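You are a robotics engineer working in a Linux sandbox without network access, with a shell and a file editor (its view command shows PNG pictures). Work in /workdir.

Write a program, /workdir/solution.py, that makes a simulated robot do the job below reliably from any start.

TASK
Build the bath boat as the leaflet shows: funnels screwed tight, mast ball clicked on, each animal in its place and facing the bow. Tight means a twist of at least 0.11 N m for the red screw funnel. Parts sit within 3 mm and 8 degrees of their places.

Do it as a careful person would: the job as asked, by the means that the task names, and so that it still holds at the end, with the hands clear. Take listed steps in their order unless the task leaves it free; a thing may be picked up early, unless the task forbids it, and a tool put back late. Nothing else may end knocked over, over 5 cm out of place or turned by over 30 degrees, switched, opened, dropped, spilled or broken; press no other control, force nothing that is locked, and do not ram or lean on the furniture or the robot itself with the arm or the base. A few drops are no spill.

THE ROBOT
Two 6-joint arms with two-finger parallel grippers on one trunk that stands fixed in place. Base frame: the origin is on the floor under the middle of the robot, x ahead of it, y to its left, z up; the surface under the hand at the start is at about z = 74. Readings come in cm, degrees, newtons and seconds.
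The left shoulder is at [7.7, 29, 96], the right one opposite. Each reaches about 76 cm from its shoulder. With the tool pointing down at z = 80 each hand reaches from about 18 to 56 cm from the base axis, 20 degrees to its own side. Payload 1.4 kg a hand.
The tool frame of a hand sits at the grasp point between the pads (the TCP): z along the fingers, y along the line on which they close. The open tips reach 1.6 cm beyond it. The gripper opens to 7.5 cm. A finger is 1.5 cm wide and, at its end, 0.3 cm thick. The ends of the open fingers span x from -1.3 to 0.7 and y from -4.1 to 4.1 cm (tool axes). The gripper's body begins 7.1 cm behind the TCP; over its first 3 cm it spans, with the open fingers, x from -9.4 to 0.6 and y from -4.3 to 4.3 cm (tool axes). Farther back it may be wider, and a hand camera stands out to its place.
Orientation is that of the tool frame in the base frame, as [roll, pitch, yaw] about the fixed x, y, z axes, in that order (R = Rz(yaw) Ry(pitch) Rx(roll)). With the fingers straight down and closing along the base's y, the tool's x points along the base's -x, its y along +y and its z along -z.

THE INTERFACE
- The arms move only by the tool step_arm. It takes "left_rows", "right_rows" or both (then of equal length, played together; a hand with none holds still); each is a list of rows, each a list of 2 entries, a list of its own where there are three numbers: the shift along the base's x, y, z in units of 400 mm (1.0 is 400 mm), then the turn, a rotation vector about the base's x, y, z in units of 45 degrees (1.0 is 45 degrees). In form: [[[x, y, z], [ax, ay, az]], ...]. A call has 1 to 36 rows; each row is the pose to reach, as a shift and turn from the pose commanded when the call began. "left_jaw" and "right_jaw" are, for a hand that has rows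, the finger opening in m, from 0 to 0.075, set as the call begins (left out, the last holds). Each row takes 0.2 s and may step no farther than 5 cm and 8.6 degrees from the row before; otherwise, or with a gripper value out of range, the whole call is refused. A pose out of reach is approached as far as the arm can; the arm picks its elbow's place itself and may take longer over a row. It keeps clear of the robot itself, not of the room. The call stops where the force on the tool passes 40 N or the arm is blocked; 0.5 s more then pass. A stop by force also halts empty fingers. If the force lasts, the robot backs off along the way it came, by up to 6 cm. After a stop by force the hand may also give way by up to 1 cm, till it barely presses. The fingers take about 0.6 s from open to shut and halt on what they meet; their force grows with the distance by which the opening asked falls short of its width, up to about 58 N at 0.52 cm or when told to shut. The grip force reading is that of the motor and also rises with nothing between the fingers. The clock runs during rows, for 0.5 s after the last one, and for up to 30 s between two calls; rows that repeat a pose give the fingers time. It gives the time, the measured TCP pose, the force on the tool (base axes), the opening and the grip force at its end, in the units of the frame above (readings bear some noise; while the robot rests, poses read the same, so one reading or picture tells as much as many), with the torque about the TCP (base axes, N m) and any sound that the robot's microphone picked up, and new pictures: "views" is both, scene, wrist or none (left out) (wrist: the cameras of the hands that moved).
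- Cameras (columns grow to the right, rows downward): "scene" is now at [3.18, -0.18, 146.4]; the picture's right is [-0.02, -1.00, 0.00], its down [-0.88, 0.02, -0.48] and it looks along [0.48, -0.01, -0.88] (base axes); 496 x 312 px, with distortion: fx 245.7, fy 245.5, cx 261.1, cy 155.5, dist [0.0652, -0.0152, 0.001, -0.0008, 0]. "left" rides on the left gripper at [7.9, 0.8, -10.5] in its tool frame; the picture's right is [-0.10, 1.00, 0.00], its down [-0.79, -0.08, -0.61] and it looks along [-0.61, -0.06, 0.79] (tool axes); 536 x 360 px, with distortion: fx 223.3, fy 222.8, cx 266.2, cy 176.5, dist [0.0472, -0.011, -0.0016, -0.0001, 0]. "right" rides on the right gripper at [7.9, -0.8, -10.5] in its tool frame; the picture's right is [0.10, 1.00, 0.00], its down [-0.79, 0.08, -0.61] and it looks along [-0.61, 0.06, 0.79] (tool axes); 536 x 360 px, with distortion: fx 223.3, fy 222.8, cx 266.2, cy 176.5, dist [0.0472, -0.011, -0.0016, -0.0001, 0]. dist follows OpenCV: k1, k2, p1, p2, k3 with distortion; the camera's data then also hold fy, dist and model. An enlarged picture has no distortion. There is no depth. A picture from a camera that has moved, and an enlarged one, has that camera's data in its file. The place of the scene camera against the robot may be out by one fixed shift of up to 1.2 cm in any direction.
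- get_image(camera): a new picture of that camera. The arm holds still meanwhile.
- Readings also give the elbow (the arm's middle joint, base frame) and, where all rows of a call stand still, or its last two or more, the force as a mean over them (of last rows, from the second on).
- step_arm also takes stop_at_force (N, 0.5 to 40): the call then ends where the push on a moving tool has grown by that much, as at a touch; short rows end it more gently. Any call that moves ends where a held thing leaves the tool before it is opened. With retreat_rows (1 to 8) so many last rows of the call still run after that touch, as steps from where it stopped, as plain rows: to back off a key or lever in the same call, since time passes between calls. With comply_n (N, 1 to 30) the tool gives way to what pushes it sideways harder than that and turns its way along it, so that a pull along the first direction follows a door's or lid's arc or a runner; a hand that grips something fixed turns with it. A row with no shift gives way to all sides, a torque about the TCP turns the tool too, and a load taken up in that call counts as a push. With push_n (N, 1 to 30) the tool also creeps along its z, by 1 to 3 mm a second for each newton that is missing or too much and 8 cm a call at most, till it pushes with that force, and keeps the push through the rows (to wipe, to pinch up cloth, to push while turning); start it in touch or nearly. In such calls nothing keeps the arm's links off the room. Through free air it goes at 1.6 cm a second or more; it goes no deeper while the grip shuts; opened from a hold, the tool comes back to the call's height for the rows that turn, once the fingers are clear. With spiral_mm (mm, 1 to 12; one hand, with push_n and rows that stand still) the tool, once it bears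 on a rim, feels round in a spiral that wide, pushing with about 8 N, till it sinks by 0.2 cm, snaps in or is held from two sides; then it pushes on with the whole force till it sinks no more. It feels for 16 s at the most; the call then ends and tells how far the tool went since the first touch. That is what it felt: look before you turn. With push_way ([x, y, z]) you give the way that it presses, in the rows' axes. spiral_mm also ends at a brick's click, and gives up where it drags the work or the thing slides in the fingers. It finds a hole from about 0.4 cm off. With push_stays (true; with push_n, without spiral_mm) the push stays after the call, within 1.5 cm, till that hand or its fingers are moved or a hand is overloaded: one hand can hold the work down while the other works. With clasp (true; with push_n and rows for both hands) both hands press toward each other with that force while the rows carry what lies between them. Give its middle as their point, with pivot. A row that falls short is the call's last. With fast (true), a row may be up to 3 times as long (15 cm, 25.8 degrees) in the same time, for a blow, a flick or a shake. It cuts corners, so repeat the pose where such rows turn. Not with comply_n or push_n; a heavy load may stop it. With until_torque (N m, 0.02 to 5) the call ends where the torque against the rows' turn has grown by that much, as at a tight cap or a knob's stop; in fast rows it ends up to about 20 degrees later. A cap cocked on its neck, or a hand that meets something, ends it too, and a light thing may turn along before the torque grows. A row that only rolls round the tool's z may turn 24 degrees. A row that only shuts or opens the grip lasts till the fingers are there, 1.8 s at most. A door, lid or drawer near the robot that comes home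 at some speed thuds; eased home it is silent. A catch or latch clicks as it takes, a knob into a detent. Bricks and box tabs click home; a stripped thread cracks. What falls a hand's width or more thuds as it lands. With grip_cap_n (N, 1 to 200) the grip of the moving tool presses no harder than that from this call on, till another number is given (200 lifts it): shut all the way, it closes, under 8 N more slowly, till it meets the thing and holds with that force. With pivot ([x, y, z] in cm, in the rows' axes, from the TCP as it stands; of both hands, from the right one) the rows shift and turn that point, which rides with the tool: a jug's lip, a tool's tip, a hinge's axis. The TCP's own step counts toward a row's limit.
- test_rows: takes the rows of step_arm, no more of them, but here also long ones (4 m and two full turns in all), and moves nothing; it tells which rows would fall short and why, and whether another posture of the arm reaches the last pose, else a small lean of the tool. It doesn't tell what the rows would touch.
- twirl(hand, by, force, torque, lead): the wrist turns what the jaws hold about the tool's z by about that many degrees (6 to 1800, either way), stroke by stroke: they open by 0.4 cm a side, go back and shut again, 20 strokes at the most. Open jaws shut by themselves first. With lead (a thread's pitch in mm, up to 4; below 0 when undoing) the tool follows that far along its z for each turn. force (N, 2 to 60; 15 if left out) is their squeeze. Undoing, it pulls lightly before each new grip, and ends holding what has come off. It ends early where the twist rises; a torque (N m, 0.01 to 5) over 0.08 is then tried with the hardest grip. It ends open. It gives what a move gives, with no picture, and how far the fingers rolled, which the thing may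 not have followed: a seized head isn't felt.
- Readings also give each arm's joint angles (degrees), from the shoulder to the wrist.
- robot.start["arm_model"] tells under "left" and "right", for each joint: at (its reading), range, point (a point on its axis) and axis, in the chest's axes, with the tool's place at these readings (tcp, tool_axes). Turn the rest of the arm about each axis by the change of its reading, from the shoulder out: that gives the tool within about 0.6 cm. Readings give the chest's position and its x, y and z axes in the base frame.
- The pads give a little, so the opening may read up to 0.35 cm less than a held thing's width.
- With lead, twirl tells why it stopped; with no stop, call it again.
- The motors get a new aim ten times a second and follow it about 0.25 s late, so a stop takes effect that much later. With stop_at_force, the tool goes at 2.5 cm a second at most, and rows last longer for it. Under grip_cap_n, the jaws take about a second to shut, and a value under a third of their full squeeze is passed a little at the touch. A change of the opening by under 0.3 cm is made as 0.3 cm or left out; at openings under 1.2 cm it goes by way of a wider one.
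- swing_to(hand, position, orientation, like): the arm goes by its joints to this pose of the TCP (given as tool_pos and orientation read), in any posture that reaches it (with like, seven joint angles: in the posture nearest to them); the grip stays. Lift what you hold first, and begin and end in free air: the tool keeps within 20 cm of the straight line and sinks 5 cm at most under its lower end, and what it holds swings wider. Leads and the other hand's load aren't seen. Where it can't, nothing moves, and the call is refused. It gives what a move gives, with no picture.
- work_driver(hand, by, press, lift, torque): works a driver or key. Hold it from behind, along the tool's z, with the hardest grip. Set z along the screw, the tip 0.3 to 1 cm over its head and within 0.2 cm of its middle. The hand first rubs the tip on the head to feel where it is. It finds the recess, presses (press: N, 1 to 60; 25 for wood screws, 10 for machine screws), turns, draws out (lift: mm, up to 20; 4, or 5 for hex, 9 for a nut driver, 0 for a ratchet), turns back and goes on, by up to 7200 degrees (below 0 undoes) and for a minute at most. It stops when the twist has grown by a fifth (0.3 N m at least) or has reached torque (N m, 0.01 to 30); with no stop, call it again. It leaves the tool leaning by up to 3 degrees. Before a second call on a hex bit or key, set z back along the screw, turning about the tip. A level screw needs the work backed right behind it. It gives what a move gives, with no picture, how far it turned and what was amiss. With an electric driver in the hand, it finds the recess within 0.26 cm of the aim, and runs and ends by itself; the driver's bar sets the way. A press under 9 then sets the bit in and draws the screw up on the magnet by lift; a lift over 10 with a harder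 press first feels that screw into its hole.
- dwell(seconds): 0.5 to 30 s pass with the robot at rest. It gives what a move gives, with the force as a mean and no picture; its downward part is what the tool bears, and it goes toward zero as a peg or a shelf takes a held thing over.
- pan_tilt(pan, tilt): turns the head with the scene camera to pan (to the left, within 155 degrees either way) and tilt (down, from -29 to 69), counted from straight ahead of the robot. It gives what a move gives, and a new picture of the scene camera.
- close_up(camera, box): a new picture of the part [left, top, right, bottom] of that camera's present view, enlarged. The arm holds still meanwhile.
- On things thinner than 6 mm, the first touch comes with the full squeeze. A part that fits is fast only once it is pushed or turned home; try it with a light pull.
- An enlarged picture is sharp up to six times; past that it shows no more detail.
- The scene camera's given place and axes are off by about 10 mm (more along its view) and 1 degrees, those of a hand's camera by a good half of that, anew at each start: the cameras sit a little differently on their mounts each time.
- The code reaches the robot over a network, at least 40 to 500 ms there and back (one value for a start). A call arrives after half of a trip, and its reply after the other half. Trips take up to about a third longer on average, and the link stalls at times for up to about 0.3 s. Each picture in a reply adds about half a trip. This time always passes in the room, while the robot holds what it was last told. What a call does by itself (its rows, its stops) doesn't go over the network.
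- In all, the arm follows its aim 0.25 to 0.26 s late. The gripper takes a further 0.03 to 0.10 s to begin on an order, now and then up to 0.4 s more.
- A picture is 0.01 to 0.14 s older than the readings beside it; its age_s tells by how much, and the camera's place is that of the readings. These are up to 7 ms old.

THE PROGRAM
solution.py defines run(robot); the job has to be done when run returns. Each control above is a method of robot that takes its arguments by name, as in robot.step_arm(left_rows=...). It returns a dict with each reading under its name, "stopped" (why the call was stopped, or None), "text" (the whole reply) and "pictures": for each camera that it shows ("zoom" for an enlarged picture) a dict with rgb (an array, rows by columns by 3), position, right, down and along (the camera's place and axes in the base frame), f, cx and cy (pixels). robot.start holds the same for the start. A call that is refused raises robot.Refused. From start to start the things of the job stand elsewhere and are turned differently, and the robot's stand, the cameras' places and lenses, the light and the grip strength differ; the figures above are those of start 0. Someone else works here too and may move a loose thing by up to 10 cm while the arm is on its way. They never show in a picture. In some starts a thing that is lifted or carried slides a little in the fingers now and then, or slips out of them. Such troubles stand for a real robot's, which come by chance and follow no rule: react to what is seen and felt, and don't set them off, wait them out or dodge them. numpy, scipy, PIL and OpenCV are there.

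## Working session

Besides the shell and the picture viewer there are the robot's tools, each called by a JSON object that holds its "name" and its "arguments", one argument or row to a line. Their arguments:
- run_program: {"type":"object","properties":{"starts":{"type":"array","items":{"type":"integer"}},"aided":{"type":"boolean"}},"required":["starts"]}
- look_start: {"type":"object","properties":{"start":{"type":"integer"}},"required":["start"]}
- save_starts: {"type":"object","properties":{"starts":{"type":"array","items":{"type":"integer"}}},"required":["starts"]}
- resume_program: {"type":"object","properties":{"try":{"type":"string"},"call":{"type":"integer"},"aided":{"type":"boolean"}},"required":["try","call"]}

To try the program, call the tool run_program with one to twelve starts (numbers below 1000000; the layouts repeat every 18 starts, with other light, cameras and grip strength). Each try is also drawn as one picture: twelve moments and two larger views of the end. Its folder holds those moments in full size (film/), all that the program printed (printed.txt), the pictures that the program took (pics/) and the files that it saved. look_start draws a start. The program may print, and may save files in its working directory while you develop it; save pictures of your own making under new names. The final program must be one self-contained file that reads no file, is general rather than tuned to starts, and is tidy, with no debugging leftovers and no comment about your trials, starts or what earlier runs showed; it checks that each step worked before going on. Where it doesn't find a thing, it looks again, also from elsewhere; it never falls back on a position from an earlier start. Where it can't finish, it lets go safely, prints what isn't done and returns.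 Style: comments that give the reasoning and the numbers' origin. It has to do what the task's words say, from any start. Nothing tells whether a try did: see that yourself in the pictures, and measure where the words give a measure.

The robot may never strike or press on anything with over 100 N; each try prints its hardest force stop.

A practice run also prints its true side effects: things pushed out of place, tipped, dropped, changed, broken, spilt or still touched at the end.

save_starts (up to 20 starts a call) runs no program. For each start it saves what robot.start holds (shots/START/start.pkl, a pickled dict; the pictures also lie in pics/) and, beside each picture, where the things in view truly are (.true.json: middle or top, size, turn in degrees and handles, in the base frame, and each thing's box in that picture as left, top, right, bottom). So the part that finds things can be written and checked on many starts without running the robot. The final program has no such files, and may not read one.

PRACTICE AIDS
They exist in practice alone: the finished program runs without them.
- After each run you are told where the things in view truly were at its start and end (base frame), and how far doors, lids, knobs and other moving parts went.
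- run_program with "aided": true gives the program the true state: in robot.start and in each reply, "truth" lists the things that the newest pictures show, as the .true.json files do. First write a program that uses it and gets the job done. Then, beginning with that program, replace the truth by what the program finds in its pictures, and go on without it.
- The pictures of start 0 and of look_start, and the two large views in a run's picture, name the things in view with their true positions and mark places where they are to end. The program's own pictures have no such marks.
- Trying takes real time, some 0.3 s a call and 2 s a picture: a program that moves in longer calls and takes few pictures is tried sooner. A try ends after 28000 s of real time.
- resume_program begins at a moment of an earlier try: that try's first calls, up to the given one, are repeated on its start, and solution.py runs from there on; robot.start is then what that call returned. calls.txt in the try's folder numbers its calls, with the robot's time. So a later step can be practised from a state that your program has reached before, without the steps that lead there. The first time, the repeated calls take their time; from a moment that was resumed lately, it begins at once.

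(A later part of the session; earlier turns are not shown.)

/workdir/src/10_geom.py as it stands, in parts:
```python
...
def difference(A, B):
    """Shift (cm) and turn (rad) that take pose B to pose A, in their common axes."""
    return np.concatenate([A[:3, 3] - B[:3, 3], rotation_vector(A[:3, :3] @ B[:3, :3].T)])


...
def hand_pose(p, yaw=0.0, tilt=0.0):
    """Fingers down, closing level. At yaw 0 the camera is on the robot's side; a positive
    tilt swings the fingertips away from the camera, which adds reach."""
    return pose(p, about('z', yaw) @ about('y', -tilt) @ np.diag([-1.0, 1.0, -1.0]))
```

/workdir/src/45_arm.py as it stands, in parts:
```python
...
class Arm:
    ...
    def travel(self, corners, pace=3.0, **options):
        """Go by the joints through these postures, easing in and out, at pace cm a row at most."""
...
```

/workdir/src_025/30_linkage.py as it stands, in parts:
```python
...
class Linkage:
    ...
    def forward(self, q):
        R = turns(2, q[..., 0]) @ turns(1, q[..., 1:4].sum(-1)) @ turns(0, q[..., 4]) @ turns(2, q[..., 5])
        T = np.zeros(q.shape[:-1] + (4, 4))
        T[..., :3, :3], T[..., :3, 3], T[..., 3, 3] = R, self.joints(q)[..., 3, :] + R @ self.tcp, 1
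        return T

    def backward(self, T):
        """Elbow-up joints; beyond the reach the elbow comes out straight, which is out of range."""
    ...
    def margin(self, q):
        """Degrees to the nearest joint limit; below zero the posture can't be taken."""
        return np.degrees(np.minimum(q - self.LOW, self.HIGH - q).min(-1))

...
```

```bash
cd /workdir; cat src/35_parts.py src/dev.py; cat tools/sum.sh tools/show.sh tools/replay.py
```

```text
# --------------------------------------------------------------------------
# What the planner knows of each kind of part
# --------------------------------------------------------------------------

# The hand's tilts against a part's own axis; the outermost are for parts that have fallen over.
TILTS = (-120, -90, -60, -30, -22, -12, 0, 10, 20, 30, 38, 45, 50, 54, 58, 62, 90, 120)
ROUND = 15   # a round part is tried in steps of this many degrees


def grips(at, width, yaws, depths, cost=0.0, leans=(0,), askew=0):
    """Rows of (the hand's pose in the part's axes before it shuts, and after, width, cost). The
    point at lies between the pads, depth (cm) from the fingertips; deeper grips
    hold better. At yaw 0 the fingers close along the part's y; a lean turns the hand about the
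    part's x. A part with flat sides may be taken askew by some degrees: it squares up."""
    rows = []
    for yaw, tilt, depth, lean, skew in itertools.product(yaws, TILTS, depths, leans, {0, askew, -askew}):
        hand = pose(R=about('x', lean)) @ hand_pose((0, 0, 0), yaw, tilt) @ pose((0.1, 0, depth - 1.6))
        slant = math.radians(abs(skew))
        rows.append((upright(*at, skew) @ hand, pose(at) @ hand, width / math.cos(slant) + 1.5 * math.tan(slant),
                     cost + (lean / 35) ** 2 + 0.6 * (max(depths) - depth) + 8 * slant))
    return rows


def cylinder(radius, bottom, top, x=0.0, y=0.0):
    return x, y, bottom, top, radius, radius, radius


def fallen_poses(shape, symmetry):
    """The ways in which a part may lie: its centre of gravity is lower there than in all poses
    nearby. That centre is only guessed, so two heights are tried."""
    points = np.unique(shape.vertices.round(2), axis=0)
    corners = shape.vertices[shape.triangles]
    volumes = np.linalg.det(corners)
    centre = volumes @ corners.sum(1) / (4 * volumes.sum())
    rolls = [0] if symmetry == ROUND else range(0, symmetry, 5)
    options = np.array([about('y', tip) @ about('z', roll) for tip in range(0, 181, 3) for roll in rolls])
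    ups, found = options[:, 2], []
    bottoms = (ups @ points.T).min(1)
    for shift in (-0.2, 0.2):
        heights = ups @ (centre + (0, 0, shift)) - bottoms
        for k in np.argsort(heights):
            if (ups[k, 2] < 0.8 and all(ups[k] @ T[2, :3] < 0.9 for T in found)
                    and heights[k] <= heights[ups @ ups[k] > 0.985].min() + 1e-3):
                found.append(pose((*-(options[k] @ centre)[:2], -bottoms[k]), options[k]))
    return found


class Kind:
    """blocks: upright boxes (x, y, bottom, top, half length, half width, corner radius) that
    enclose the part. symmetry: the smallest turn about z that leaves it as it is."""

    def __init__(self, shape, blocks, symmetry, holds, squeeze=25, topples=False):
        self.squeeze, self.rests = squeeze, fallen_poses(shape, symmetry) if topples else []
        self.shape, self.blocks, self.symmetry = shape, np.array(blocks, np.float32), symmetry
        self.approaches, self.grips, self.widths, self.costs = [np.array(column) for column in zip(*holds)]
        self.turns = np.array([upright(0, 0, 0, yaw) for yaw in range(0, 360, symmetry)])
        low, high = shape.vertices.min(0), shape.vertices.max(0)
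        self.middle, self.height = (low + high) / 2, high[2]
        self.radius = np.linalg.norm(shape.vertices - self.middle, axis=1).max()
        # What a first search goes by: its colours, the height of its bulk and its half width.
        self.paints = [paint for paint in np.unique(shape.face_paint) if paint != PAINT['black']
                       and (paint != PAINT['white'] or np.all(shape.face_paint == paint))]
        self.grey = all(length(PAINT_FEATURES[paint, 1:]) < 0.1 for paint in self.paints)
        self.bulk = 0.7 if self.height > 4 * (high - low)[1] else min(self.height / 2, 2.5)
        self.girth = (high - low)[:2].min() / 2
        # Points along its edges stand for it where distances are checked.
        points = np.linspace(*shape.vertices[shape.edges.T], 13).reshape(-1, 3)
        cells = np.round(points / (0.7 + self.radius / 12)).astype(int)
        self.points = points[np.unique(cells, axis=0, return_index=True)[1]]


def all_kinds():
    around = range(0, 360, 15)
    kinds = {
        'hull': Kind(hull_shape(),
                     [(-3, 0, 0, 0.4, 11, 5, 0), (-13.8, 0, 0, 4.5, 0.25, 6, 0), (10.3, 0, 0, 4.5, 3.5, 3.9, 3.2)]
                     + [cylinder(0.5, 0, 12.3, x) for x in POSTS]
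                     + [block for y in (1, -1) for block in
                        [(-5.5, 5.5 * y, 0, 4.5, 8.5, 0.55, 0), (5.2, 5 * y, 0, 4.5, 2.4, 0.8, 0),
                         (-16.25, 3.3 * y, 1.6, 4.5, 2.25, 0.6, 0)]], 360,
                     grips((POSTS[1], 0, 9), 1.0, around, (1.8,))
                     + grips((POSTS[0], 0, 9), 1.0, (75, 90, 105, 255, 270, 285), (1.8,), 3)
                     + grips((12.3, 0, 3.9), 3.2, (0, 180), (0.6,), 8), 200),
        'deck': Kind(deck_shape(),
                     [(-5.5, 0, 0, 1.46, 8.5, 6, 0), (4, 0, 0, 1.46, 8, 5.7, 4.5), (11, 0, 0, 1.46, 3, 2.6, 2.4)]
                     + [(-5.5, 5.6 * y, 1.46, 2.8, 8, 0.23, 0) for y in (1, -1)], 360,
                     # By either rail, abreast of its centre of gravity.
                     [row for y in (5.6, -5.6) for row in grips((-1.8, y, 2.25), 0.45, (0, 180), (0.6,))], 200),
        'wheel': Kind(wheel_shape(),
                      [(0, 0, 0, 4.2, 1.3, 2.5, 0), (0, 0, 1.9, 2.3, 2.4, 2.5, 0), (0, 0, 1.7, 2.5, 0.4, 4.3, 0)], 180,
                      grips((0, 0, 3.7), 5, (0,), (0.7,), askew=20) + grips((0, 0, 2.1), 4.8, (90,), (0.6,), 3)),
        'ballast': Kind(ballast_shape(), [(0, 0, 0, 1.6, 2.5, 1.1, 0)], 180,
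                        grips((0, 0, 1.3), 2.2, (0,), (0.55,), askew=25) + grips((0, 0, 1.3), 5, (90,), (0.55,), 1), topples=True),
        'cabin': Kind(cabin_shape(), [(0, 0, 0, 4, 4.4, 2.6, 0.5)], 180,
                      grips((0, 0, 2.6), 5.2, (0,), (0.8, 1.4), askew=22)),
        'roof': Kind(roof_shape(), [(0, 0, 0, 1, 4.8, 2.9, 0.8)], 180,
                     grips((0, 0, 0.6), 5.8, (0,), (0.3, 0.45), askew=16)),
        'funnel': Kind(funnel_shape(), [cylinder(1.2, 0, 3.6)], ROUND,
                       grips((0, 0, 2.2), 2.4, (0,), (0.8, 1.4)), topples=True),
        'mast': Kind(mast_shape(), [cylinder(1.4, 0, 1.5), cylinder(0.5, 0, 8.4), cylinder(0.33, 0, 12.7)], ROUND,
                     grips((0, 0, 7.4), 1.0, (0,), (1.2,)) + grips((0, 0, 4), 1.0, (0,), (0.6,), 2), topples=True),
        'buoy': Kind(buoy_shape(), [cylinder(1.88, 0, 1.2)], ROUND, grips((0, 0, 0.6), 3.75, (0,), (0.3, 0.45))),
        'pennant': Kind(pennant_shape(), [cylinder(1.1, 0, 0.5), cylinder(0.75, 0, 3), (-2.2, 0, 1.2, 3, 1.6, 0.1, 0)],
                        360, grips((0, 0, 2.1), 1.5, [y for y in around if abs(wrapped(y, 180)) <= 30], (0.7, 1.3))
                        + grips((0, 0, 2.1), 1.5, [y for y in around if abs(wrapped(y, 180)) <= 30], (0.4,), 2), topples=True),
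        'ball': Kind(ball_shape(), [cylinder(1.07, 0, 1.95)], ROUND, grips((0, 0, 0.9), 2.15, (0,), (0.45, 0.65)))}
    for animal in SOCKETS:
        neck = 6.0 if animal == 'giraffe' else 3.8
        kinds[animal + ' body'] = Kind(
            body_shape(animal), [cylinder(1.4, 0, 3.2), cylinder(0.9, 0, neck), cylinder(0.5, 0, neck + 1)], 90,
            grips((0, 0, 2.3), 2.8, range(0, 90, 15), (0.5, 0.8))
            + grips((0, 0, neck + 0.55), 0.85, (0,), (0.3,), 4, askew=30), topples=True)
        # The fingers keep off the muzzle; the lion is held by the rim of its mane.
        if animal == 'lion':
            holds = grips((-0.3, 0, 1.7), 3.45, (-15, 0, 15, 165, 180, 195), (0.9, 1.3), 0, (-24, -12, 0, 12, 24))
        else:
            holds = grips((0, 0, 1.3), 2.8, [y for y in around if abs(wrapped(y, 180)) <= 45], (0.6, 0.9))
        kinds[animal + ' head'] = Kind(
            head_shape(animal), [cylinder(1.4, 0, 2.6), (1.6, 0, 0.3, 1.7, 0.8, 0.55, 0), (-0.2, 0, 2, 3.5, 0.5, 1.1, 0)],
            360, holds + grips((0.3, 0, 1.3), 3.7, around, (0.6,), 6), topples=True)
    return kinds
# ---- development hooks (not part of the final program) ----
import sys, os, pickle, json, time
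sys.path.insert(0,'/workdir/tools')
np.set_printoptions(precision=2,suppress=True,linewidth=200)
DEV=json.load(open('/workdir/dev.json')) if os.path.exists('/workdir/dev.json') else {}
class Counted:
    def __init__(s,robot): s.robot=robot; s.start=robot.start; s.n=0; s.last=robot.start; s.t=0
    def __getattr__(s,name):
        if name.startswith('__'): raise AttributeError(name)
        f=getattr(s.robot,name)
        if not callable(f) or isinstance(f,type): return f
        def call(**k):
            r=f(**k); s.n+=1; s.t=r.get('t',s.t)
            if 'left_tool_pos' in r: s.last=r
            text=r.get('text','')
            for line in text.split('\n'):
                if any(w in line.lower() for w in('sound','heard','click','thud','crack','reach')): log('  REPLY',line[:200])
            if r.get('stopped'): log('  STOPPED',r['stopped'])
            return r
        return call
ROBOT=[None]; LOG=[None]
def log(*a): print('%4d %4.0f'%(ROBOT[0].n,ROBOT[0].t),*a,file=LOG[0],flush=True)
def overlay(fit,name):
    ims=[]
    for pic in dict.fromkeys(o.picture for o in fit.outlines):
        im=(255*(np.clip(pic.rgb,0,255)/255)**.7).astype(np.uint8)
        for o in fit.outlines:
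            if o.picture is not pic: continue
            px=pic.project(apply(o.thing.T,o.points)); ok=(abs(o.residuals()[0])<2.5*o.tolerance())&(o.weight>.2)
            for (u,v),k in zip(px+.5,ok): u,v=int(u),int(v); im[max(v-1,0):max(v+1,0),max(u-1,0):max(u+1,0)]=(0,255,0) if k else (255,0,255)
        ims.append(np.pad(im,((0,max(0,360-im.shape[0])),(0,0),(0,0))))
    os.makedirs('fits',exist_ok=True)
    if ims: cv2.imwrite('fits/%04d_%s.jpg'%(ROBOT[0].n,name.replace(' ','_')),np.hstack(ims)[...,::-1],[1,92])
def P(T): return '%s y%.1f l%.1f'%(T[:3,3],yaw_of(T),lean_of(T))
def D(d): return '%s %s'%(d[:3],np.degrees(d[3:]).round(1))
def trace(what,*a):
    if what=='survey':
        c,parts,plan=a; log('survey',[(n,T[:2,3].round(1)) for m,n,T,_ in c if len(c)<6 and m>.3],'; '.join('%s %.2f'%(p.name,m) for p in parts for m,n,T,_ in c if T is p.local and m<.7),'MISSING',[p.name for p in parts if not p.known])
    elif what=='mount': arm,fit,m,s=a; log('mount',arm.side,D(difference(m.local,arm.nominal_mount)),'%.2f'%s); overlay(fit,'mount%.2f'%s)
    elif what=='landmark': arm,fit,l,s,c=a; s<.6 and c>100 and (log('landmark',arm.side,l.name,'%.2f %d'%(s,c)),overlay(fit,l.name))
    elif what=='attempt': overlay(a[3],'attempt%.2f'%a[1]) if a[1]<.65 else 0; a[1]<.65 and log(what,a[0].name,'%.2f'%a[1],D(a[2]))
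    elif what=='boat': a[0]<.65 and (log('boat %.2f %d'%a[:2]),overlay(a[2],'boat'))
    elif what=='stroke': pass
    elif what=='share': (a[1]<.6*a[2] or a[1]<.3) and log('share',a[0].name,'%.2f was %.2f'%a[1:])
    elif what=='adjust': a[0].misses=a[1]
    elif what=='head': b,fit,T=a; log('adjust',np.array(b.misses).round(1),*[x.errors*([57.3]*8+[1]*3+[57.3]*2) for x in b.arms]); log('head',D(difference(b.head.frame.T,T)),'%.2f %.2f'%(fit.support(b.deck)[0],fit.support(b.hull)[0])); overlay(fit,'head'); check(b)
    else:
        out=[]
        for x in a:
            if isinstance(x,Fit): overlay(x,what)
            elif isinstance(x,Part): out.append(x.name)
            elif isinstance(x,Arm): out.append(x.side)
            elif isinstance(x,np.ndarray) and x.shape==(4,4): out.append(P(x))
            elif isinstance(x,np.ndarray) and x.shape==(6,) and abs(x[3:]).max()<.6 and not (x==x.round(1)).all(): out.append(D(x))
            elif isinstance(x,(float,np.floating)): out.append('%.2f'%x)
            else: out.append(str(x))
        log(what,*out)
def check(b):
    n=int(os.getcwd().split('start')[-1].split('_')[0])
    if n>17: return
    NAMES={'blue boat hull':'hull','steel ballast bar':'ballast','red paddle wheel':'wheel','cream boat deck':'deck','white boat cabin':'cabin','green cabin roof':'roof','brown boat mast':'mast','striped lifebuoy':'buoy','yellow pennant':'pennant','red screw funnel':'funnel','red mast ball':'ball'}
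    OFFS={'hull':-2.25,'pennant':-1.35,'fox head':.5,'giraffe head':.4,'lion head':.15}; out=[]
    for t in json.load(open(f'/workdir/shots/{n}/pics/000_scene.true.json'))['things']:
        k=NAMES.get(t['name'],t['name']); T=upright(*t['centre'][:2],74,t['yaw'])@pose((-OFFS.get(k,0),0,0))
        e=sorted([p.T[:2,3]-T[:2,3] for p in b.parts if p.name==k and p.known],key=length)
        if e: out.append('%s %s'%(k,(e[0]*10).round().astype(int)))
    log('check mm',' '.join(out))
def state(B,step=0):
    fr=lambda f:None if f is None else ('part',B.parts.index(f)) if f in B.parts else ('hand',[a.hand for a in B.arms].index(f))
    st=dict(step=step,n=ROBOT[0].n,start=B.start0,head=B.head_data,headT=B.head.frame.local,
      observer=B.observer and B.arms.index(B.observer),B={k:v for k,v in B.__dict__.items() if isinstance(v,(np.ndarray,float,int,np.floating)) or k=='first_seen'},
      arms=[{**{k:v for k,v in a.__dict__.items() if isinstance(v,(np.ndarray,float,np.floating,bool))},'camera':a.camera.local,'held':fr(a.held)} for a in B.arms],
      parts=[{**{k:v for k,v in p.__dict__.items() if k not in('kind','shape','parent')},'parent':fr(p.parent)} for p in B.parts])
    return st
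def checkpoint(B,step): pickle.dump(state(B,step),open('ck%02d.pkl'%step,'wb')); log('CHECKPOINT',step,'call',ROBOT[0].n)
SNAPS=[]
def snapped(name):
    f=getattr(Builder,name)
    def g(B,*a,**k):
        if SNAPS is not None and hasattr(B,'head_data'):
            st=state(B); st.pop('start'); st.pop('head'); st['what']=name; st['kw']=k
            st['args']=[('arm',B.arms.index(x)) if isinstance(x,Arm) else ('part',B.parts.index(x)) if isinstance(x,Part) else ('seat',None if x.support is None else B.parts.index(x.support),x.local,x.entry,x.point,x.fall) if isinstance(x,Seat) else ('val',x) for x in a]
            with open('snaps.pkl','ab') as out: pickle.dump(st,out)
        return f(B,*a,**k)
    setattr(Builder,name,g)
if 'OFFLINE' not in os.environ:
    for _n in('refind','measure','confirm','check_load','check_table','check_boat','locate'): snapped(_n)
def restore(robot):
    r=robot.robot
    if r.start['t']<0.5:
        B=Builder(robot); B.start0=dict(r.start); orig=robot.robot.pan_tilt
        class Tap:
            def __getattr__(s,n):
                if n!='pan_tilt': return getattr(r,n)
                def f(**k): x=orig(**k); B.head_data=x['pictures']['scene']; return x
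                return f
        robot.robot=Tap(); return B,0
    st=pickle.load(open('/workdir/'+DEV['resume'],'rb')); robot.start=st['start']; robot.n=st['n']; B=Builder(robot); B.start0=st['start']; B.head_data=st['head']
    fr=lambda f:None if f is None else B.parts[f[1]] if f[0]=='part' else B.arms[f[1]].hand
    B.__dict__.update(st['B']); B.head=Eye(robot,'scene',Frame(st['headT']),st['head'])
    for a,s in zip(B.arms,st['arms']): a.camera.local=s.pop('camera'); a.held=fr(s.pop('held')); a.__dict__.update(s); a.update_frames()
    for p,s in zip(B.parts,st['parts']): p.parent=fr(s.pop('parent')); p.__dict__.update(s)
    return B,st['step']
_run=run
def run(robot):
    ROBOT[0]=Counted(robot); LOG[0]=open('log.txt','w'); t=time.time()
    try: _run(ROBOT[0])
    except Exception:
        import traceback; log(traceback.format_exc()); print(traceback.format_exc().strip().split("\n")[-1][:150])
    log('end, real %.0f s'%(time.time()-t))
#!/bin/bash
# sum.sh RUN : one-line-per-step summary of all starts of a run
for d in /workdir/runs/$1_*; do echo "## $d"; python - $d <<'P'
import sys,re
L=open(sys.argv[1]+'/log.txt').read().split('\n'); out=[]; cur=None
for l in L:
    w=l.split()
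    if '=====' in l: cur=[' '.join(w[4:]),0,0,[]]; out.append(cur)
    elif cur is None: continue
    elif len(w)>2 and w[2]=='try': cur[1]+=1
    elif len(w)>2 and w[2]=='stopover': cur[2]+=1
    elif 'TROUBLE' in l or 'FAILED' in l and 0 or 'Error' in l or 'REPLY' in l: cur[3].append('@'+w[0]+' '+' '.join(w[3:] if 'Error' not in l else w)[:90])
print('; '.join('%s%s%s%s'%(n,' t%d'%t if t>1 else '',' s%d'%s if s else '',' '+str(e) if e else '') for n,t,s,e in out if t>1 or s or e), '| last:',out[-1][0] if out else '',L[-2] if len(L)>1 else '')
P
done
#!/bin/bash
# show.sh RUNDIR [grep -v pattern] [tail]
grep -v "^ \+File\|^    \|^$\|Traceback" /workdir/runs/$1*/log.txt | grep -v "${2:-zzzz}" | cut -c1-190 | tail -${3:-60}
# offline replay of one vision step from snaps.pkl:  B,args,kw=bench(run,snap)
import os; os.environ['OFFLINE']='1'
from lib import *
import lib
from picmap import picmap
QUIET=[False]
class Fake:
    def __init__(s,d,start,n): s.m=picmap(d); s.start=start; s.n=n; s.t=0
    def pic(s,key):
        s.n+=1; f=s.m[s.n]; data=json.load(open(f+'.json')); data['rgb']=cv2.imread(f+'.png')[...,::-1]; return {'pictures':{key:data}}
    def get_image(s,camera): return s.pic(camera)
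    def close_up(s,camera,box): return s.pic('zoom')
def snaps(d):
    out=[]
    with open(d+'/snaps.pkl','rb') as f:
        while True:
            try: out.append(pickle.load(f))
            except EOFError: return out
CACHE={}
def bench(d,st):
    if d not in CACHE:
        ck=pickle.load(open(sorted(glob.glob(d+'/ck*.pkl'))[0],'rb')); r=Fake(d,ck['start'],0); B=Builder(r); B.head=Eye(r,'scene',Frame(ck['headT']),ck['head']); B.all=list(B.parts); CACHE[d]=B
    B=CACHE[d]; B.robot.n=st['n']; lib.ROBOT[0]=B.robot; st=pickle.loads(pickle.dumps(st))
    B.parts=[]
    for s in st['parts']: B.parts.append(next(p for p in B.all if p.name==s['name'] and p not in B.parts))
    fr=lambda f:None if f is None else B.parts[f[1]] if f[0]=='part' else B.arms[f[1]].hand
    B.__dict__.update(st['B']); B.head.frame.local=st['headT']; B.observer=None if st.get('observer') is None else B.arms[st['observer']]
    for a,s in zip(B.arms,st['arms']): a.camera.local=s.pop('camera'); a.held=fr(s.pop('held')); a.__dict__.update(s); a.update_frames()
    for p,s in zip(B.parts,st['parts']): p.parent=fr(s.pop('parent')); p.__dict__.update(s)
    args=[B.arms[x[1]] if x[0]=='arm' else B.parts[x[1]] if x[0]=='part' else Seat(None if x[1] is None else B.parts[x[1]],*x[2:]) if x[0]=='seat' else x[1] for x in st['args']]
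    return B,args,st['kw']
def name_of(st):
    for x in st['args']:
        if x[0]=='part': return st['parts'][x[1]]['name']
    if st['args']:
        h=st['arms'][st['args'][0][1]]['held']; return h and st['parts'][h[1]]['name']
src=open('/workdir/src/dev.py').read()
exec(src[src.index('ROBOT=[None]'):src.index('def check(b)')],vars(lib)); lib.LOG[0]=sys.stdout
os.makedirs('/workdir/off',exist_ok=True); os.chdir('/workdir/off')
def quiet(): lib.LOG[0]=open(os.devnull,'w'); lib.overlay=lambda *a:None
```

```bash
cd /workdir; for d in runs/027_start*; do echo == $d; grep -n "would meet\|TROUBLE\|FAILED" $d/log.txt | cut -c1-220 | head -12; done; ls runs/027_start19; grep -n "meet" runs/027_start19/*.txt | head -5 | cut -c1-600
```

```text
== runs/027_start19
90: 296  431   REPLY right hand out of reach, approached as far as the arm can: row 1 (row 1: the arm would meet the other arm; short by 0.4 cm and 1.0 degrees)
91: 296  431 TROUBLE the right arm stopped short (out of reach)
93: 299  433 TROUBLE something has been moved
133: 396  582   REPLY right hand out of reach, approached as far as the arm can: row 22 (row 22: the arm would meet the other arm; short by 0.9 cm and 2.0 degrees)
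134: 396  582 TROUBLE the right arm stopped short (out of reach)
246: 815 1366   REPLY left hand out of reach, approached as far as the arm can: row 34 (row 34: the arm would meet the other arm; short by 1.2 cm and 2.0 degrees)
247: 815 1366 TROUBLE the left arm stopped short (out of reach)
248: 816 1367   REPLY left hand out of reach, approached as far as the arm can: row 1 (row 1: the arm would meet the other arm; short by 1.5 cm and 1.0 degrees)
249: 816 1367 TROUBLE the left arm stopped short (out of reach)
250: 817 1368   REPLY left hand out of reach, approached as far as the arm can: row 1 (row 1: the arm would meet the other arm; short by 1.4 cm and 1.0 degrees)
251: 817 1368 TROUBLE the left arm stopped short (out of reach)
252: 818 1369   REPLY left hand out of reach, approached as far as the arm can: row 1 (row 1: the arm would meet the other arm; short by 1.5 cm and 1.0 degrees)
== runs/027_start20
4:  35    9 FAILED setup the hull or the deck isn't to be seen
== runs/027_start21
30: 147  236 TROUBLE something has been moved
97: 309  509   REPLY left hand out of reach, approached as far as the arm can: row 14 (row 14: the arm would meet the other arm; short by 0.5 cm and 1.0 degrees)
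98: 309  509 TROUBLE the left arm stopped short (out of reach)
99: 310  510   REPLY right hand out of reach, approached as far as the arm can: row 1 (row 1: the arm would meet the other arm; short by 1.9 cm and 2.0 degrees)
100: 310  510 TROUBLE the right arm stopped short (out of reach)
101: 311  511   REPLY right hand out of reach, approached as far as the arm can: row 1 (row 1: the arm would meet the other arm; short by 1.0 cm and 1.0 degrees)
102: 311  511 TROUBLE the right arm stopped short (out of reach)
103: 312  512   REPLY right hand out of reach, approached as far as the arm can: row 1 (row 1: the arm would meet the other arm; short by 1.1 cm and 1.0 degrees)
104: 312  512 TROUBLE the right arm stopped short (out of reach)
105: 313  513   REPLY right hand out of reach, approached as far as the arm can: row 1 (row 1: the arm would meet the other arm; short by 1.1 cm and 1.0 degrees)
106: 313  513 TROUBLE the right arm stopped short (out of reach)
107: 314  514   REPLY right hand out of reach, approached as far as the arm can: row 1 (row 1: the arm would meet the other arm; short by 1.1 cm and 1.0 degrees)
== runs/027_start22
17: 101  133 TROUBLE the deck isn't where it was
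31: 153  227 TROUBLE the deck isn't where it was put
120: 369  497 TROUBLE the ballast doesn't find its place
164: 453  560 TROUBLE the ballast doesn't find its place
212: 533  651 TROUBLE the boat isn't where it was
213: 535  656 TROUBLE the left arm has no clear way
214: 536  658 TROUBLE the left arm has no clear way
215: 537  660 TROUBLE the left arm has no clear way
216: 537  660 TROUBLE the left arm has no clear way
217: 537  660 TROUBLE the left arm has no clear way
218: 537  660 FAILED deck the left arm has no clear way
== runs/027_start23
357:1004 1884 TROUBLE the ball has shifted too far in the fingers
692:1245 2286 TROUBLE the lion body isn't where it was put
720:1309 2425 TROUBLE the lion body isn't to be seen
758:1405 2639 TROUBLE the lion body isn't to be seen
792:1485 2818 TROUBLE the lion body isn't to be seen
829:1574 3018 TROUBLE the lion body isn't to be seen
837:1593 3073 TROUBLE the lion body is out of reach
838:1593 3073 FAILED lion body the lion body is out of reach
910:1681 3257   REPLY left hand out of reach, approached as far as the arm can: row 34 (row 34: the arm would meet the other arm; short by 1.0 cm and 2.0 degrees)
911:1681 3257 TROUBLE the left arm stopped short (out of reach)
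912:1682 3259   REPLY left hand out of reach, approached as far as the arm can: row 3 (row 3: the arm would meet the other arm; short by 0.3 cm and 0.0 degrees)
913:1682 3259 TROUBLE the left arm stopped short (out of reach)
== runs/027_start24
290: 902 1471 TROUBLE the buoy isn't seated
== runs/027_start25
65: 227  330 TROUBLE the ballast isn't seated
288: 907 1551 TROUBLE the buoy isn't where it was
291: 914 1559 TROUBLE the buoy is out of reach
292: 916 1559 TROUBLE the buoy is out of reach
293: 918 1559 TROUBLE the buoy is out of reach
294: 920 1559 TROUBLE the buoy is out of reach
295: 922 1559 TROUBLE the buoy is out of reach
296: 922 1559 FAILED buoy the buoy is out of reach
350:1020 1746 TROUBLE the left arm stopped short (out of reach)
352:1021 1747 TROUBLE the left arm stopped short (out of reach)
354:1022 1748 TROUBLE the left arm stopped short (out of reach)
356:1023 1749 TROUBLE the left arm stopped short (out of reach)
== runs/027_start27
284: 920 1727 TROUBLE the buoy doesn't keep still
354:1072 2000 TROUBLE the right arm stopped short (stopped in row 3 (right hand): the held thing left the tool; the commanded pose is now the measured one)
623:1297 2337 TROUBLE the fox body doesn't find its place
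741:1411 2552 TROUBLE the lion head isn't where it was
calls.txt
ck01.pkl
ck02.pkl
ck03.pkl
ck04.pkl
ck05.pkl
ck06.pkl
ck07.pkl
ck08.pkl
ck09.pkl
film
film.png
fits
log.txt
pics
printed.txt
snaps.pkl
solution.py
runs/027_start19/log.txt:90: 296  431   REPLY right hand out of reach, approached as far as the arm can: row 1 (row 1: the arm would meet the other arm; short by 0.4 cm and 1.0 degrees)
runs/027_start19/log.txt:133: 396  582   REPLY right hand out of reach, approached as far as the arm can: row 22 (row 22: the arm would meet the other arm; short by 0.9 cm and 2.0 degrees)
runs/027_start19/log.txt:246: 815 1366   REPLY left hand out of reach, approached as far as the arm can: row 34 (row 34: the arm would meet the other arm; short by 1.2 cm and 2.0 degrees)
runs/027_start19/log.txt:248: 816 1367   REPLY left hand out of reach, approached as far as the arm can: row 1 (row 1: the arm would meet the other arm; short by 1.5 cm and 1.0 degrees)
runs/027_start19/log.txt:250: 817 1368   REPLY left hand out of reach, approached as far as the arm can: row 1 (row 1: the arm would meet the other arm; short by 1.4 cm and 1.0 degrees)
```

```bash
cd /workdir; sed -n 294,299p runs/027_start19/calls.txt | cut -c1-500; sed -n 80,95p runs/027_start19/log.txt | cut -c1-200; sed -n 125,136p runs/027_start19/log.txt | cut -c1-200;  sed -n 238,248p runs/027_start19/log.txt | cut -c1-200; sed -n 88,99p runs/027_start21/log.txt | cut -c1-200; sed -n 900,912p runs/027_start23/log.txt | cut -c1-200
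```

```text
294 429.6 s get_image
295 429.7 s close_up
296 430.9 s step_arm
297 432.9 s step_arm
298 432.9 s close_up
299 433.0 s close_up
 274  401 refind deck 0.88 [ 0.02 -0.1  -0.  ] [-0.  -0.  -0.1] 0.02
 278  408 grip deck right 0.21 tilt 0.02 miss [ 0.03 -0.07 -0.04] width 0.45 0.42 [ 32.  61.  45.  75.   3. -73.]
 281  410 load deck 0.82 [ 0.07  0.01 -0.09] [-0.1  0.1  0.1]
 284  417 observer left -1.12 [-30. -24. 120.  54.  35.  48.]
 290  426 attempt deck 0.22 [ 0.24 -0.   -0.03] [-0.2  6.6 -0.3]
 290  426 attempt deck 0.16 [-0.32  0.03  0.77] [  1.5 -11.1   0.7]
 290  426 load deck 0.68 [-0.02  0.01  0.03] [-0.4 -0.  -0.1]
 290  426 measure deck [-0.21 -0.13  8.49] 0.98 0.12 ['0.68', '0.86'] drift [ 0.01 -0.02 -0.04] [ 0.01 -0.    0.02]
 295  429 load deck 0.67 [-0.  0.  0.] [-0. -0. -0.]
 295  429 measure deck [-0.   -0.07  8.47] 0.42 0.10 ['0.68', '0.80'] drift [ 0.05 -0.01 -0.02] [-0.01 -0.   -0.  ]
 296  431   REPLY right hand out of reach, approached as far as the arm can: row 1 (row 1: the arm would meet the other arm; short by 0.4 cm and 1.0 degrees)
 296  431 TROUBLE the right arm stopped short (out of reach)
 298  433 share funnel 0.29 was 0.78
 299  433 TROUBLE something has been moved
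 304  447 survey []  MISSING ['funnel']
 305  447 survey [('funnel', array([62.6, 39.4]))]  MISSING []
 379  540 locate cabin [-7.54  0.04 12.28] y0.8 l0.5 0.08 hull 0.28 [33.84 -5.46 74.  ] y-89.7 l0.0
 379  540 confirm cabin [-0.02 -0.02 -0.02] 0.15 0.40 0.67
 380  548 CHECKPOINT 6 call 380
 380  548 ===== 6 roof
 385  559 refind roof 0.92 [-0.01  0.16 -0.  ] [-0.   0.   0.4] 0.00
 389  567 grip roof left 1.26 tilt 0.00 miss [0.13 0.04 0.05] width 5.80 5.73 [ -5.  57.  57.  66.  -1. -51.]
 392  568 load roof 0.97 [-0.02 -0.01 -0.02] [ 0.4  0.1 -0.1]
 395  577 observer right -2.49 [ 16. -10. 122.  19. -27. -21.]
 396  582   REPLY right hand out of reach, approached as far as the arm can: row 22 (row 22: the arm would meet the other arm; short by 0.9 cm and 2.0 degrees)
 396  582 TROUBLE the right arm stopped short (out of reach)
 402  595 observer right -2.68 [ 23. -19. 125.  25.  -4.  -4.]
 408  601 load roof 0.87 [0.04 0.   0.24] [-0.  -0.7 -0.1]
 797 1322 locate funnel [-10.19  -0.04  10.99] y-18.0 l0.3 0.84 hull 0.81 [34.03 -4.65 74.  ] y-91.9 l0.0
 797 1322 confirm funnel [ 0.01 -0.04  0.09] 0.28 0.00 0.84
 798 1330 CHECKPOINT 9 call 798
 798 1330 ===== 9 mast
 804 1340 refind mast 0.92 [0.31 0.04 0.  ] [-0.  0. -0.] 0.01
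 808 1350 grip mast right 0.01 tilt 0.01 miss [-0.1  -0.05 -0.03] width 1.00 0.87 [ -5.  21. 105.  56.   3.  -5.]
 811 1352 load mast 0.90 [-0.01 -0.01 -0.04] [ 0.  -0.2  0. ]
 814 1358 observer left -2.05 [-25.  41.  60.  59.  48.  67.]
 815 1366   REPLY left hand out of reach, approached as far as the arm can: row 34 (row 34: the arm would meet the other arm; short by 1.2 cm and 2.0 degrees)
 815 1366 TROUBLE the left arm stopped short (out of reach)
 816 1367   REPLY left hand out of reach, approached as far as the arm can: row 1 (row 1: the arm would meet the other arm; short by 1.5 cm and 1.0 degrees)
 285  457 down ballast [-0.08  0.09  0.44] 0.16 -0.06
 291  460 locate ballast [ 1.55 -0.07  0.48] y-0.9 l0.7 0.94 hull 0.74 [40.56 -3.9  74.  ] y-89.9 l0.0
 291  460 confirm ballast [ 0.05 -0.07  0.03] 0.68 -0.90 0.94
 292  470 CHECKPOINT 4 call 292
 292  470 ===== 4 deck
 298  487 refind deck 0.89 [ 0.14 -0.19 -0.  ] [-0.  -0.  -0.3] 0.02
 302  495 grip deck right 0.18 tilt 0.02 miss [ 0.05 -0.07 -0.12] width 0.45 0.43 [ 28.  66.  37.  79.  -0. -64.]
 305  497 load deck 0.83 [ 0.03  0.02 -0.03] [-0.3  0.1 -0. ]
 308  505 observer left -1.22 [-22. -12. 112.  30.   8.   4.]
 309  509   REPLY left hand out of reach, approached as far as the arm can: row 14 (row 14: the arm would meet the other arm; short by 0.5 cm and 1.0 degrees)
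 309  509 TROUBLE the left arm stopped short (out of reach)
 310  510   REPLY right hand out of reach, approached as far as the arm can: row 1 (row 1: the arm would meet the other arm; short by 1.9 cm and 2.0 degrees)
1657 3199 attempt giraffe head 0.39 [0.01 0.03 0.09] [-1.7  9.7 -1.4]
1657 3199 attempt giraffe head 0.28 [-0.5   0.    0.43] [  2.2 -23.9   3.6]
1657 3199 attempt giraffe head 0.47 [-0.1   0.02  0.07] [-3.3 -0.9 -4.2]
1657 3199 attempt giraffe head 0.52 [-0.08  0.02  0.04] [ 0.7 -0.1  2.1]
1657 3199 load giraffe head 0.52 [-0.06  0.01  0.04] [-0.4  0.4 -0.1]
1665 3211 confirm giraffe head [0.11 0.42 0.  ] 0.01 1.87 0.76
1670 3227 refind giraffe head 0.86 [ 0.01 -0.12  0.  ] [-0.   0.   0.1] 0.02
1674 3237 grip giraffe head right 0.58 tilt 0.02 miss [0.03 0.11 0.06] width 2.80 2.70 [15. 65. 41. 77. -1.  1.]
1677 3239 load giraffe head 0.70 [-0.03  0.01  0.13] [ 0.1 -0.  -0.9]
1680 3249 observer left -1.78 [-27.  53.  27.  87.  44.  75.]
1681 3257   REPLY left hand out of reach, approached as far as the arm can: row 34 (row 34: the arm would meet the other arm; short by 1.0 cm and 2.0 degrees)
1681 3257 TROUBLE the left arm stopped short (out of reach)
1682 3259   REPLY left hand out of reach, approached as far as the arm can: row 3 (row 3: the arm would meet the other arm; short by 0.3 cm and 0.0 degrees)
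```

```bash
cd /workdir; cat tools/build.py tools/go.sh; cat src/10_geom.py; grep -n "FINGER\b" -A12 src/25_shapes.py | head -60
```

```text
import sys,glob
# usage: build.py [extra dev files...]; only= prefix list
parts=sorted(glob.glob('/workdir/src/[0-9][0-9]_*.py'))
args=sys.argv[1:]
if args and args[0].startswith('upto'): parts=[p for p in parts if int(p.split('/')[-1][:2])<=int(args[0][4:])]; args=args[1:]
open('/workdir/solution.py','w').write('\n\n\n'.join(open(p).read().strip('\n') for p in parts+args)+'\n')
#!/bin/bash
# go.sh 'json' : write dev.json and build the dev program
cd /workdir; echo "$1" > dev.json; python tools/build.py ${2:-src/x_job.py} src/dev.py; python -m pyflakes solution.py 2>/dev/null | grep -v "imported but unused\|redefinition" | head; python -c "import ast;ast.parse(open('solution.py').read())"
import copy
import itertools
import math

import cv2
import numpy as np

cv2.setNumThreads(1)

TABLE = 74.0   # height of the table top in the base frame (cm)


# --------------------------------------------------------------------------
# Poses: 4 x 4 matrices in cm. Angles given as numbers are degrees.
# --------------------------------------------------------------------------

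def rotation(vector):
    return cv2.Rodrigues(np.asarray(vector, float))[0]


def rotation_vector(R):
    v = 0.5 * np.array([R[2, 1] - R[1, 2], R[0, 2] - R[2, 0], R[1, 0] - R[0, 1]])
    sine, cosine = math.sqrt(v @ v), 0.5 * (R[0, 0] + R[1, 1] + R[2, 2] - 1)
    if cosine < -0.99:
        return cv2.Rodrigues(np.ascontiguousarray(R))[0].ravel()
    return v * (math.atan2(sine, cosine) / sine if sine > 1e-9 else 1.0)


def about(axis, degrees):
    return rotation(np.eye(3)['xyz'.index(axis)] * math.radians(degrees))


def pose(p=(0, 0, 0), R=None):
    T = np.eye(4)
    T[:3, 3] = p
    if R is not None:
        T[:3, :3] = R
    return T


def upright(x, y, z, yaw=0.0):
    return pose((x, y, z), about('z', yaw))


def inverse(T):
    return pose(-T[:3, :3].T @ T[:3, 3], T[:3, :3].T)


def apply(T, points):
    return np.asarray(points, float) @ T[:3, :3].T + T[:3, 3]


def shifted(T, d):
    return pose(T[:3, 3] + d, T[:3, :3])


def raised(T, dz):
    return shifted(T, (0, 0, dz))


def difference(A, B):
    """Shift (cm) and turn (rad) that take pose B to pose A, in their common axes."""
    return np.concatenate([A[:3, 3] - B[:3, 3], rotation_vector(A[:3, :3] @ B[:3, :3].T)])


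def nudged(T, d):
    return pose(T[:3, 3] + d[:3], rotation(d[3:]) @ T[:3, :3])


def between(A, B, share):
    return nudged(A, difference(B, A) * share)


def yaw_of(T):
    return math.degrees(math.atan2(T[1, 0], T[0, 0]))


def lean_of(T):
    return math.degrees(math.acos(min(1.0, max(-1.0, T[2, 2]))))


def slant_of(hands):
    """Degrees by which the fingers are off straight down, for an array of poses."""
    return np.degrees(np.arccos(np.clip(-hands[..., 2, 2], -1, 1)))


def wrapped(degrees, period=360.0):
    return (degrees + period / 2) % period - period / 2


def length(v):
    return float(np.linalg.norm(v))


def unit(v):
    return v / np.maximum(np.linalg.norm(v, axis=-1, keepdims=True), 1e-12)


def hand_pose(p, yaw=0.0, tilt=0.0):
    """Fingers down, closing level. At yaw 0 the camera is on the robot's side; a positive
    tilt swings the fingertips away from the camera, which adds reach."""
    return pose(p, about('z', yaw) @ about('y', -tilt) @ np.diag([-1.0, 1.0, -1.0]))


164:FINGER = np.array([(-6.45, -7.0, 0.65, 0.41, 2.30), (-3.95, -5.45, 0.62, 0.25, 1.86),
165-                   (-2.45, -4.05, 0.60, 0.15, 1.25), (-1.25, -2.95, 0.58, 0.08, 0.77),
166-                   (0.37, -1.55, 0.57, 0.00, 0.49), (1.45, -0.31, 0.54, 0.01, 0.31),
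167-                   (1.60, -0.27, 0.50, 0.06, 0.16)])
168-
169-
170-def finger_shape(side):
171-    rings = [level((np.array([(front, inner), (front, outer), (back, min(outer, inner + 0.15)), (back, inner)])
172:                    * (1, side))[::side], z) for z, back, front, inner, outer in FINGER]
173-    s = Shape().loft(rings, ['any'] + ['black'] * (len(rings) - 2))
174-    s.sharp[:] = False
175-    return s
176-
177-
178-def hand_shape():
179-    """The gripper's body, wrist and camera, only as something that hides other things."""
180-    s = Shape().prism(rectangle(10.6, 10, -4.1), -11, -6.6, 'any').prism(circle(3.6, -4.4, n=10), -27, -11, 'any')
181-    s.prism(circle(0.8, n=6), 0, 8.5, 'any', pose((-1.5, 0, -13.2), about('y', 78)))
182-    return s.prism(rectangle(4, 4.4, 8.3), -13.6, -9.8, 'any')
```

```bash
cd /workdir; cat > src/x_meet.py <<'E'
import pickle
def trace(*a): pass
def run(robot):
    arms=[Arm(robot,'left'),Arm(robot,'right')]; rnd=np.random.default_rng(int(abs(robot.start['left_tool_pos'][0])*100)); out=[]
    def sample(arm,work):
        while True:
            if work: T=hand_pose((rnd.uniform(26,48),rnd.uniform(-18,14),rnd.uniform(78,100)),rnd.uniform(0,360),rnd.uniform(-10,45))
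            else: T=hand_pose((rnd.uniform(20,55),rnd.uniform(-18,18),rnd.uniform(82,108)),rnd.uniform(0,360),rnd.uniform(10,70))
            q=arm.linkage.backward(T)
            if arm.linkage.margin(q)>5 and q[2]<2.15: return q
    def row(arm,q):
        d=difference(arm.linkage.forward(q),arm.aim); return [list(d[:3]/40),list(np.degrees(d[3:])/45)]
    park=[a.linkage.backward(hand_pose((22,46*a.sign,98),45*a.sign,15)) for a in arms]
    for a,p in zip(arms,park): a.travel([p])
    for n in range(150):
        w=n%2; o=1-w
        qw=sample(arms[w],True); qo=sample(arms[o],False); start=qo.copy(); start[0]+=arms[o].sign*math.radians(28)
        paths={w:list(np.linspace(park[w],qw,5)[1:])+[qw]*32, o:list(np.linspace(park[o],start+np.array([arms[o].sign*.5,0,0,0,0,0]),5)[1:])+list(np.linspace(start,qo,32))}
        try: r=robot.test_rows(left_rows=[row(arms[0],q) for q in paths[0]],right_rows=[row(arms[1],q) for q in paths[1]]); t=r['text']
        except robot.Refused as e: t='REFUSED '+str(e)
        out.append((w,np.array(paths[0]),np.array(paths[1]),t))
    pickle.dump((dict(robot.start),out),open('meet.pkl','wb'))
E
python tools/build.py upto45 src/x_meet.py
```

```text
(no output)
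```

{"name": "run_program", "arguments": {
  "starts": [0,1]
}}

```text
start 0: the program ran to its end; ended at 50 s after 152 calls; force stops 0; side effects: none; picture: runs/028_start0/film.png
truly, at the start (base frame, cm): blue boat hull middle [51.8, -2.7, 80.1], turned -97.0 degrees; steel ballast bar middle [49.9, 30.5, 74.8], turned -75.0 degrees; red paddle wheel middle [24.3, 23.5, 76.1], turned 135.0 degrees; cream boat deck middle [28.9, -2.5, 75.4], turned 102.0 degrees; white boat cabin middle [48.1, 40.9, 76.0], turned 56.0 degrees; green cabin roof middle [36.1, 32.1, 74.5], turned -123.0 degrees; brown boat mast middle [43.3, -48.2, 80.3], turned -65.0 degrees; striped lifebuoy middle [33.2, -48.1, 74.6], turned 124.0 degrees; striped lifebuoy middle [39.0, -42.7, 74.6], turned 176.0 degrees; yellow pennant middle [49.4, -34.1, 75.5], turned -26.0 degrees; giraffe body middle [49.1, -25.3, 77.4], turned -117.0 degrees; giraffe head middle [23.9, -24.6, 75.8], turned -31.0 degrees; lion body middle [33.7, -29.8, 76.3], turned -132.0 degrees; lion head middle [22.2, -31.6, 75.8], turned -106.0 degrees; fox body middle [45.3, -41.5, 76.3], turned -164.0 degrees; fox head middle [66.9, -38.8, 75.7], turned 4.0 degrees
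truly, at the end (base frame, cm): blue boat hull middle [51.8, -2.7, 80.1], turned -97.0 degrees; steel ballast bar middle [49.9, 30.5, 74.8], turned -75.0 degrees; red paddle wheel middle [24.3, 23.5, 76.1], turned 135.0 degrees; cream boat deck middle [28.9, -2.5, 75.4], turned 102.0 degrees; white boat cabin middle [48.1, 40.9, 76.0], turned 56.0 degrees; green cabin roof middle [36.1, 32.1, 74.5], turned -123.0 degrees; brown boat mast middle [43.3, -48.2, 80.3], turned -65.0 degrees; striped lifebuoy middle [33.2, -48.1, 74.6], turned 124.0 degrees; striped lifebuoy middle [39.0, -42.7, 74.6], turned 176.0 degrees; yellow pennant middle [49.4, -34.1, 75.5], turned -26.0 degrees; giraffe body middle [49.1, -25.3, 77.4], turned -117.0 degrees; giraffe head middle [23.9, -24.6, 75.8], turned -31.0 degrees; lion body middle [33.7, -29.8, 76.3], turned -132.0 degrees; lion head middle [22.2, -31.6, 75.8], turned -106.0 degrees; fox body middle [45.3, -41.5, 76.3], turned -164.0 degrees; fox head middle [66.9, -38.8, 75.7], turned 4.0 degrees

start 1: the program ran to its end; ended at 26 s after 152 calls; force stops 0; side effects: none; picture: runs/028_start1/film.png
truly, at the start (base frame, cm): blue boat hull middle [64.5, -5.6, 80.1], turned 11.0 degrees; steel ballast bar middle [60.0, 19.1, 74.8], turned 126.0 degrees; red paddle wheel middle [49.1, 41.6, 76.1], turned 153.0 degrees; cream boat deck middle [35.4, -7.0, 75.4], turned -91.0 degrees; white boat cabin middle [37.1, 18.9, 76.0], turned -28.0 degrees; green cabin roof middle [50.2, 23.2, 74.5], turned -130.0 degrees; brown boat mast middle [32.4, -33.8, 80.3], turned -82.0 degrees; striped lifebuoy middle [36.1, -44.2, 74.6], turned 106.0 degrees; striped lifebuoy middle [74.3, -38.6,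 74.6], turned 105.0 degrees; yellow pennant middle [51.4, -24.5, 75.5], turned 179.0 degrees; giraffe body middle [54.4, -32.5, 77.4], turned -3.0 degrees; giraffe head middle [47.2, -49.6, 75.8], turned -119.0 degrees; lion body middle [71.9, -22.8, 76.3], turned -42.0 degrees; lion head middle [44.1, -39.5, 75.8], turned -35.0 degrees; fox body middle [44.5, -25.1, 76.3], turned -58.0 degrees; fox head middle [51.6, 11.4, 75.7], turned 6.0 degrees
truly, at the end (base frame, cm): blue boat hull middle [64.5, -5.6, 80.1], turned 11.0 degrees; steel ballast bar middle [60.0, 19.1, 74.8], turned 126.0 degrees; red paddle wheel middle [49.1, 41.6, 76.1], turned 153.0 degrees; cream boat deck middle [35.4, -7.0, 75.4], turned -91.0 degrees; white boat cabin middle [37.1, 18.9, 76.0], turned -28.0 degrees; green cabin roof middle [50.2, 23.2, 74.5], turned -130.0 degrees; brown boat mast middle [32.4, -33.8, 80.3], turned -82.0 degrees; striped lifebuoy middle [36.1, -44.2, 74.6], turned 106.0 degrees; striped lifebuoy middle [74.3, -38.6, 74.6], turned 105.0 degrees; yellow pennant middle [51.4, -24.5, 75.5], turned 179.0 degrees; giraffe body middle [54.4, -32.5, 77.4], turned -3.0 degrees; giraffe head middle [47.2, -49.6, 75.8], turned -119.0 degrees; lion body middle [71.9, -22.8, 76.3], turned -42.0 degrees; lion head middle [44.1, -39.5, 75.8], turned -35.0 degrees; fox body middle [44.5, -25.1, 76.3], turned -58.0 degrees; fox head middle [51.6, 11.4, 75.7], turned 6.0 degrees
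```

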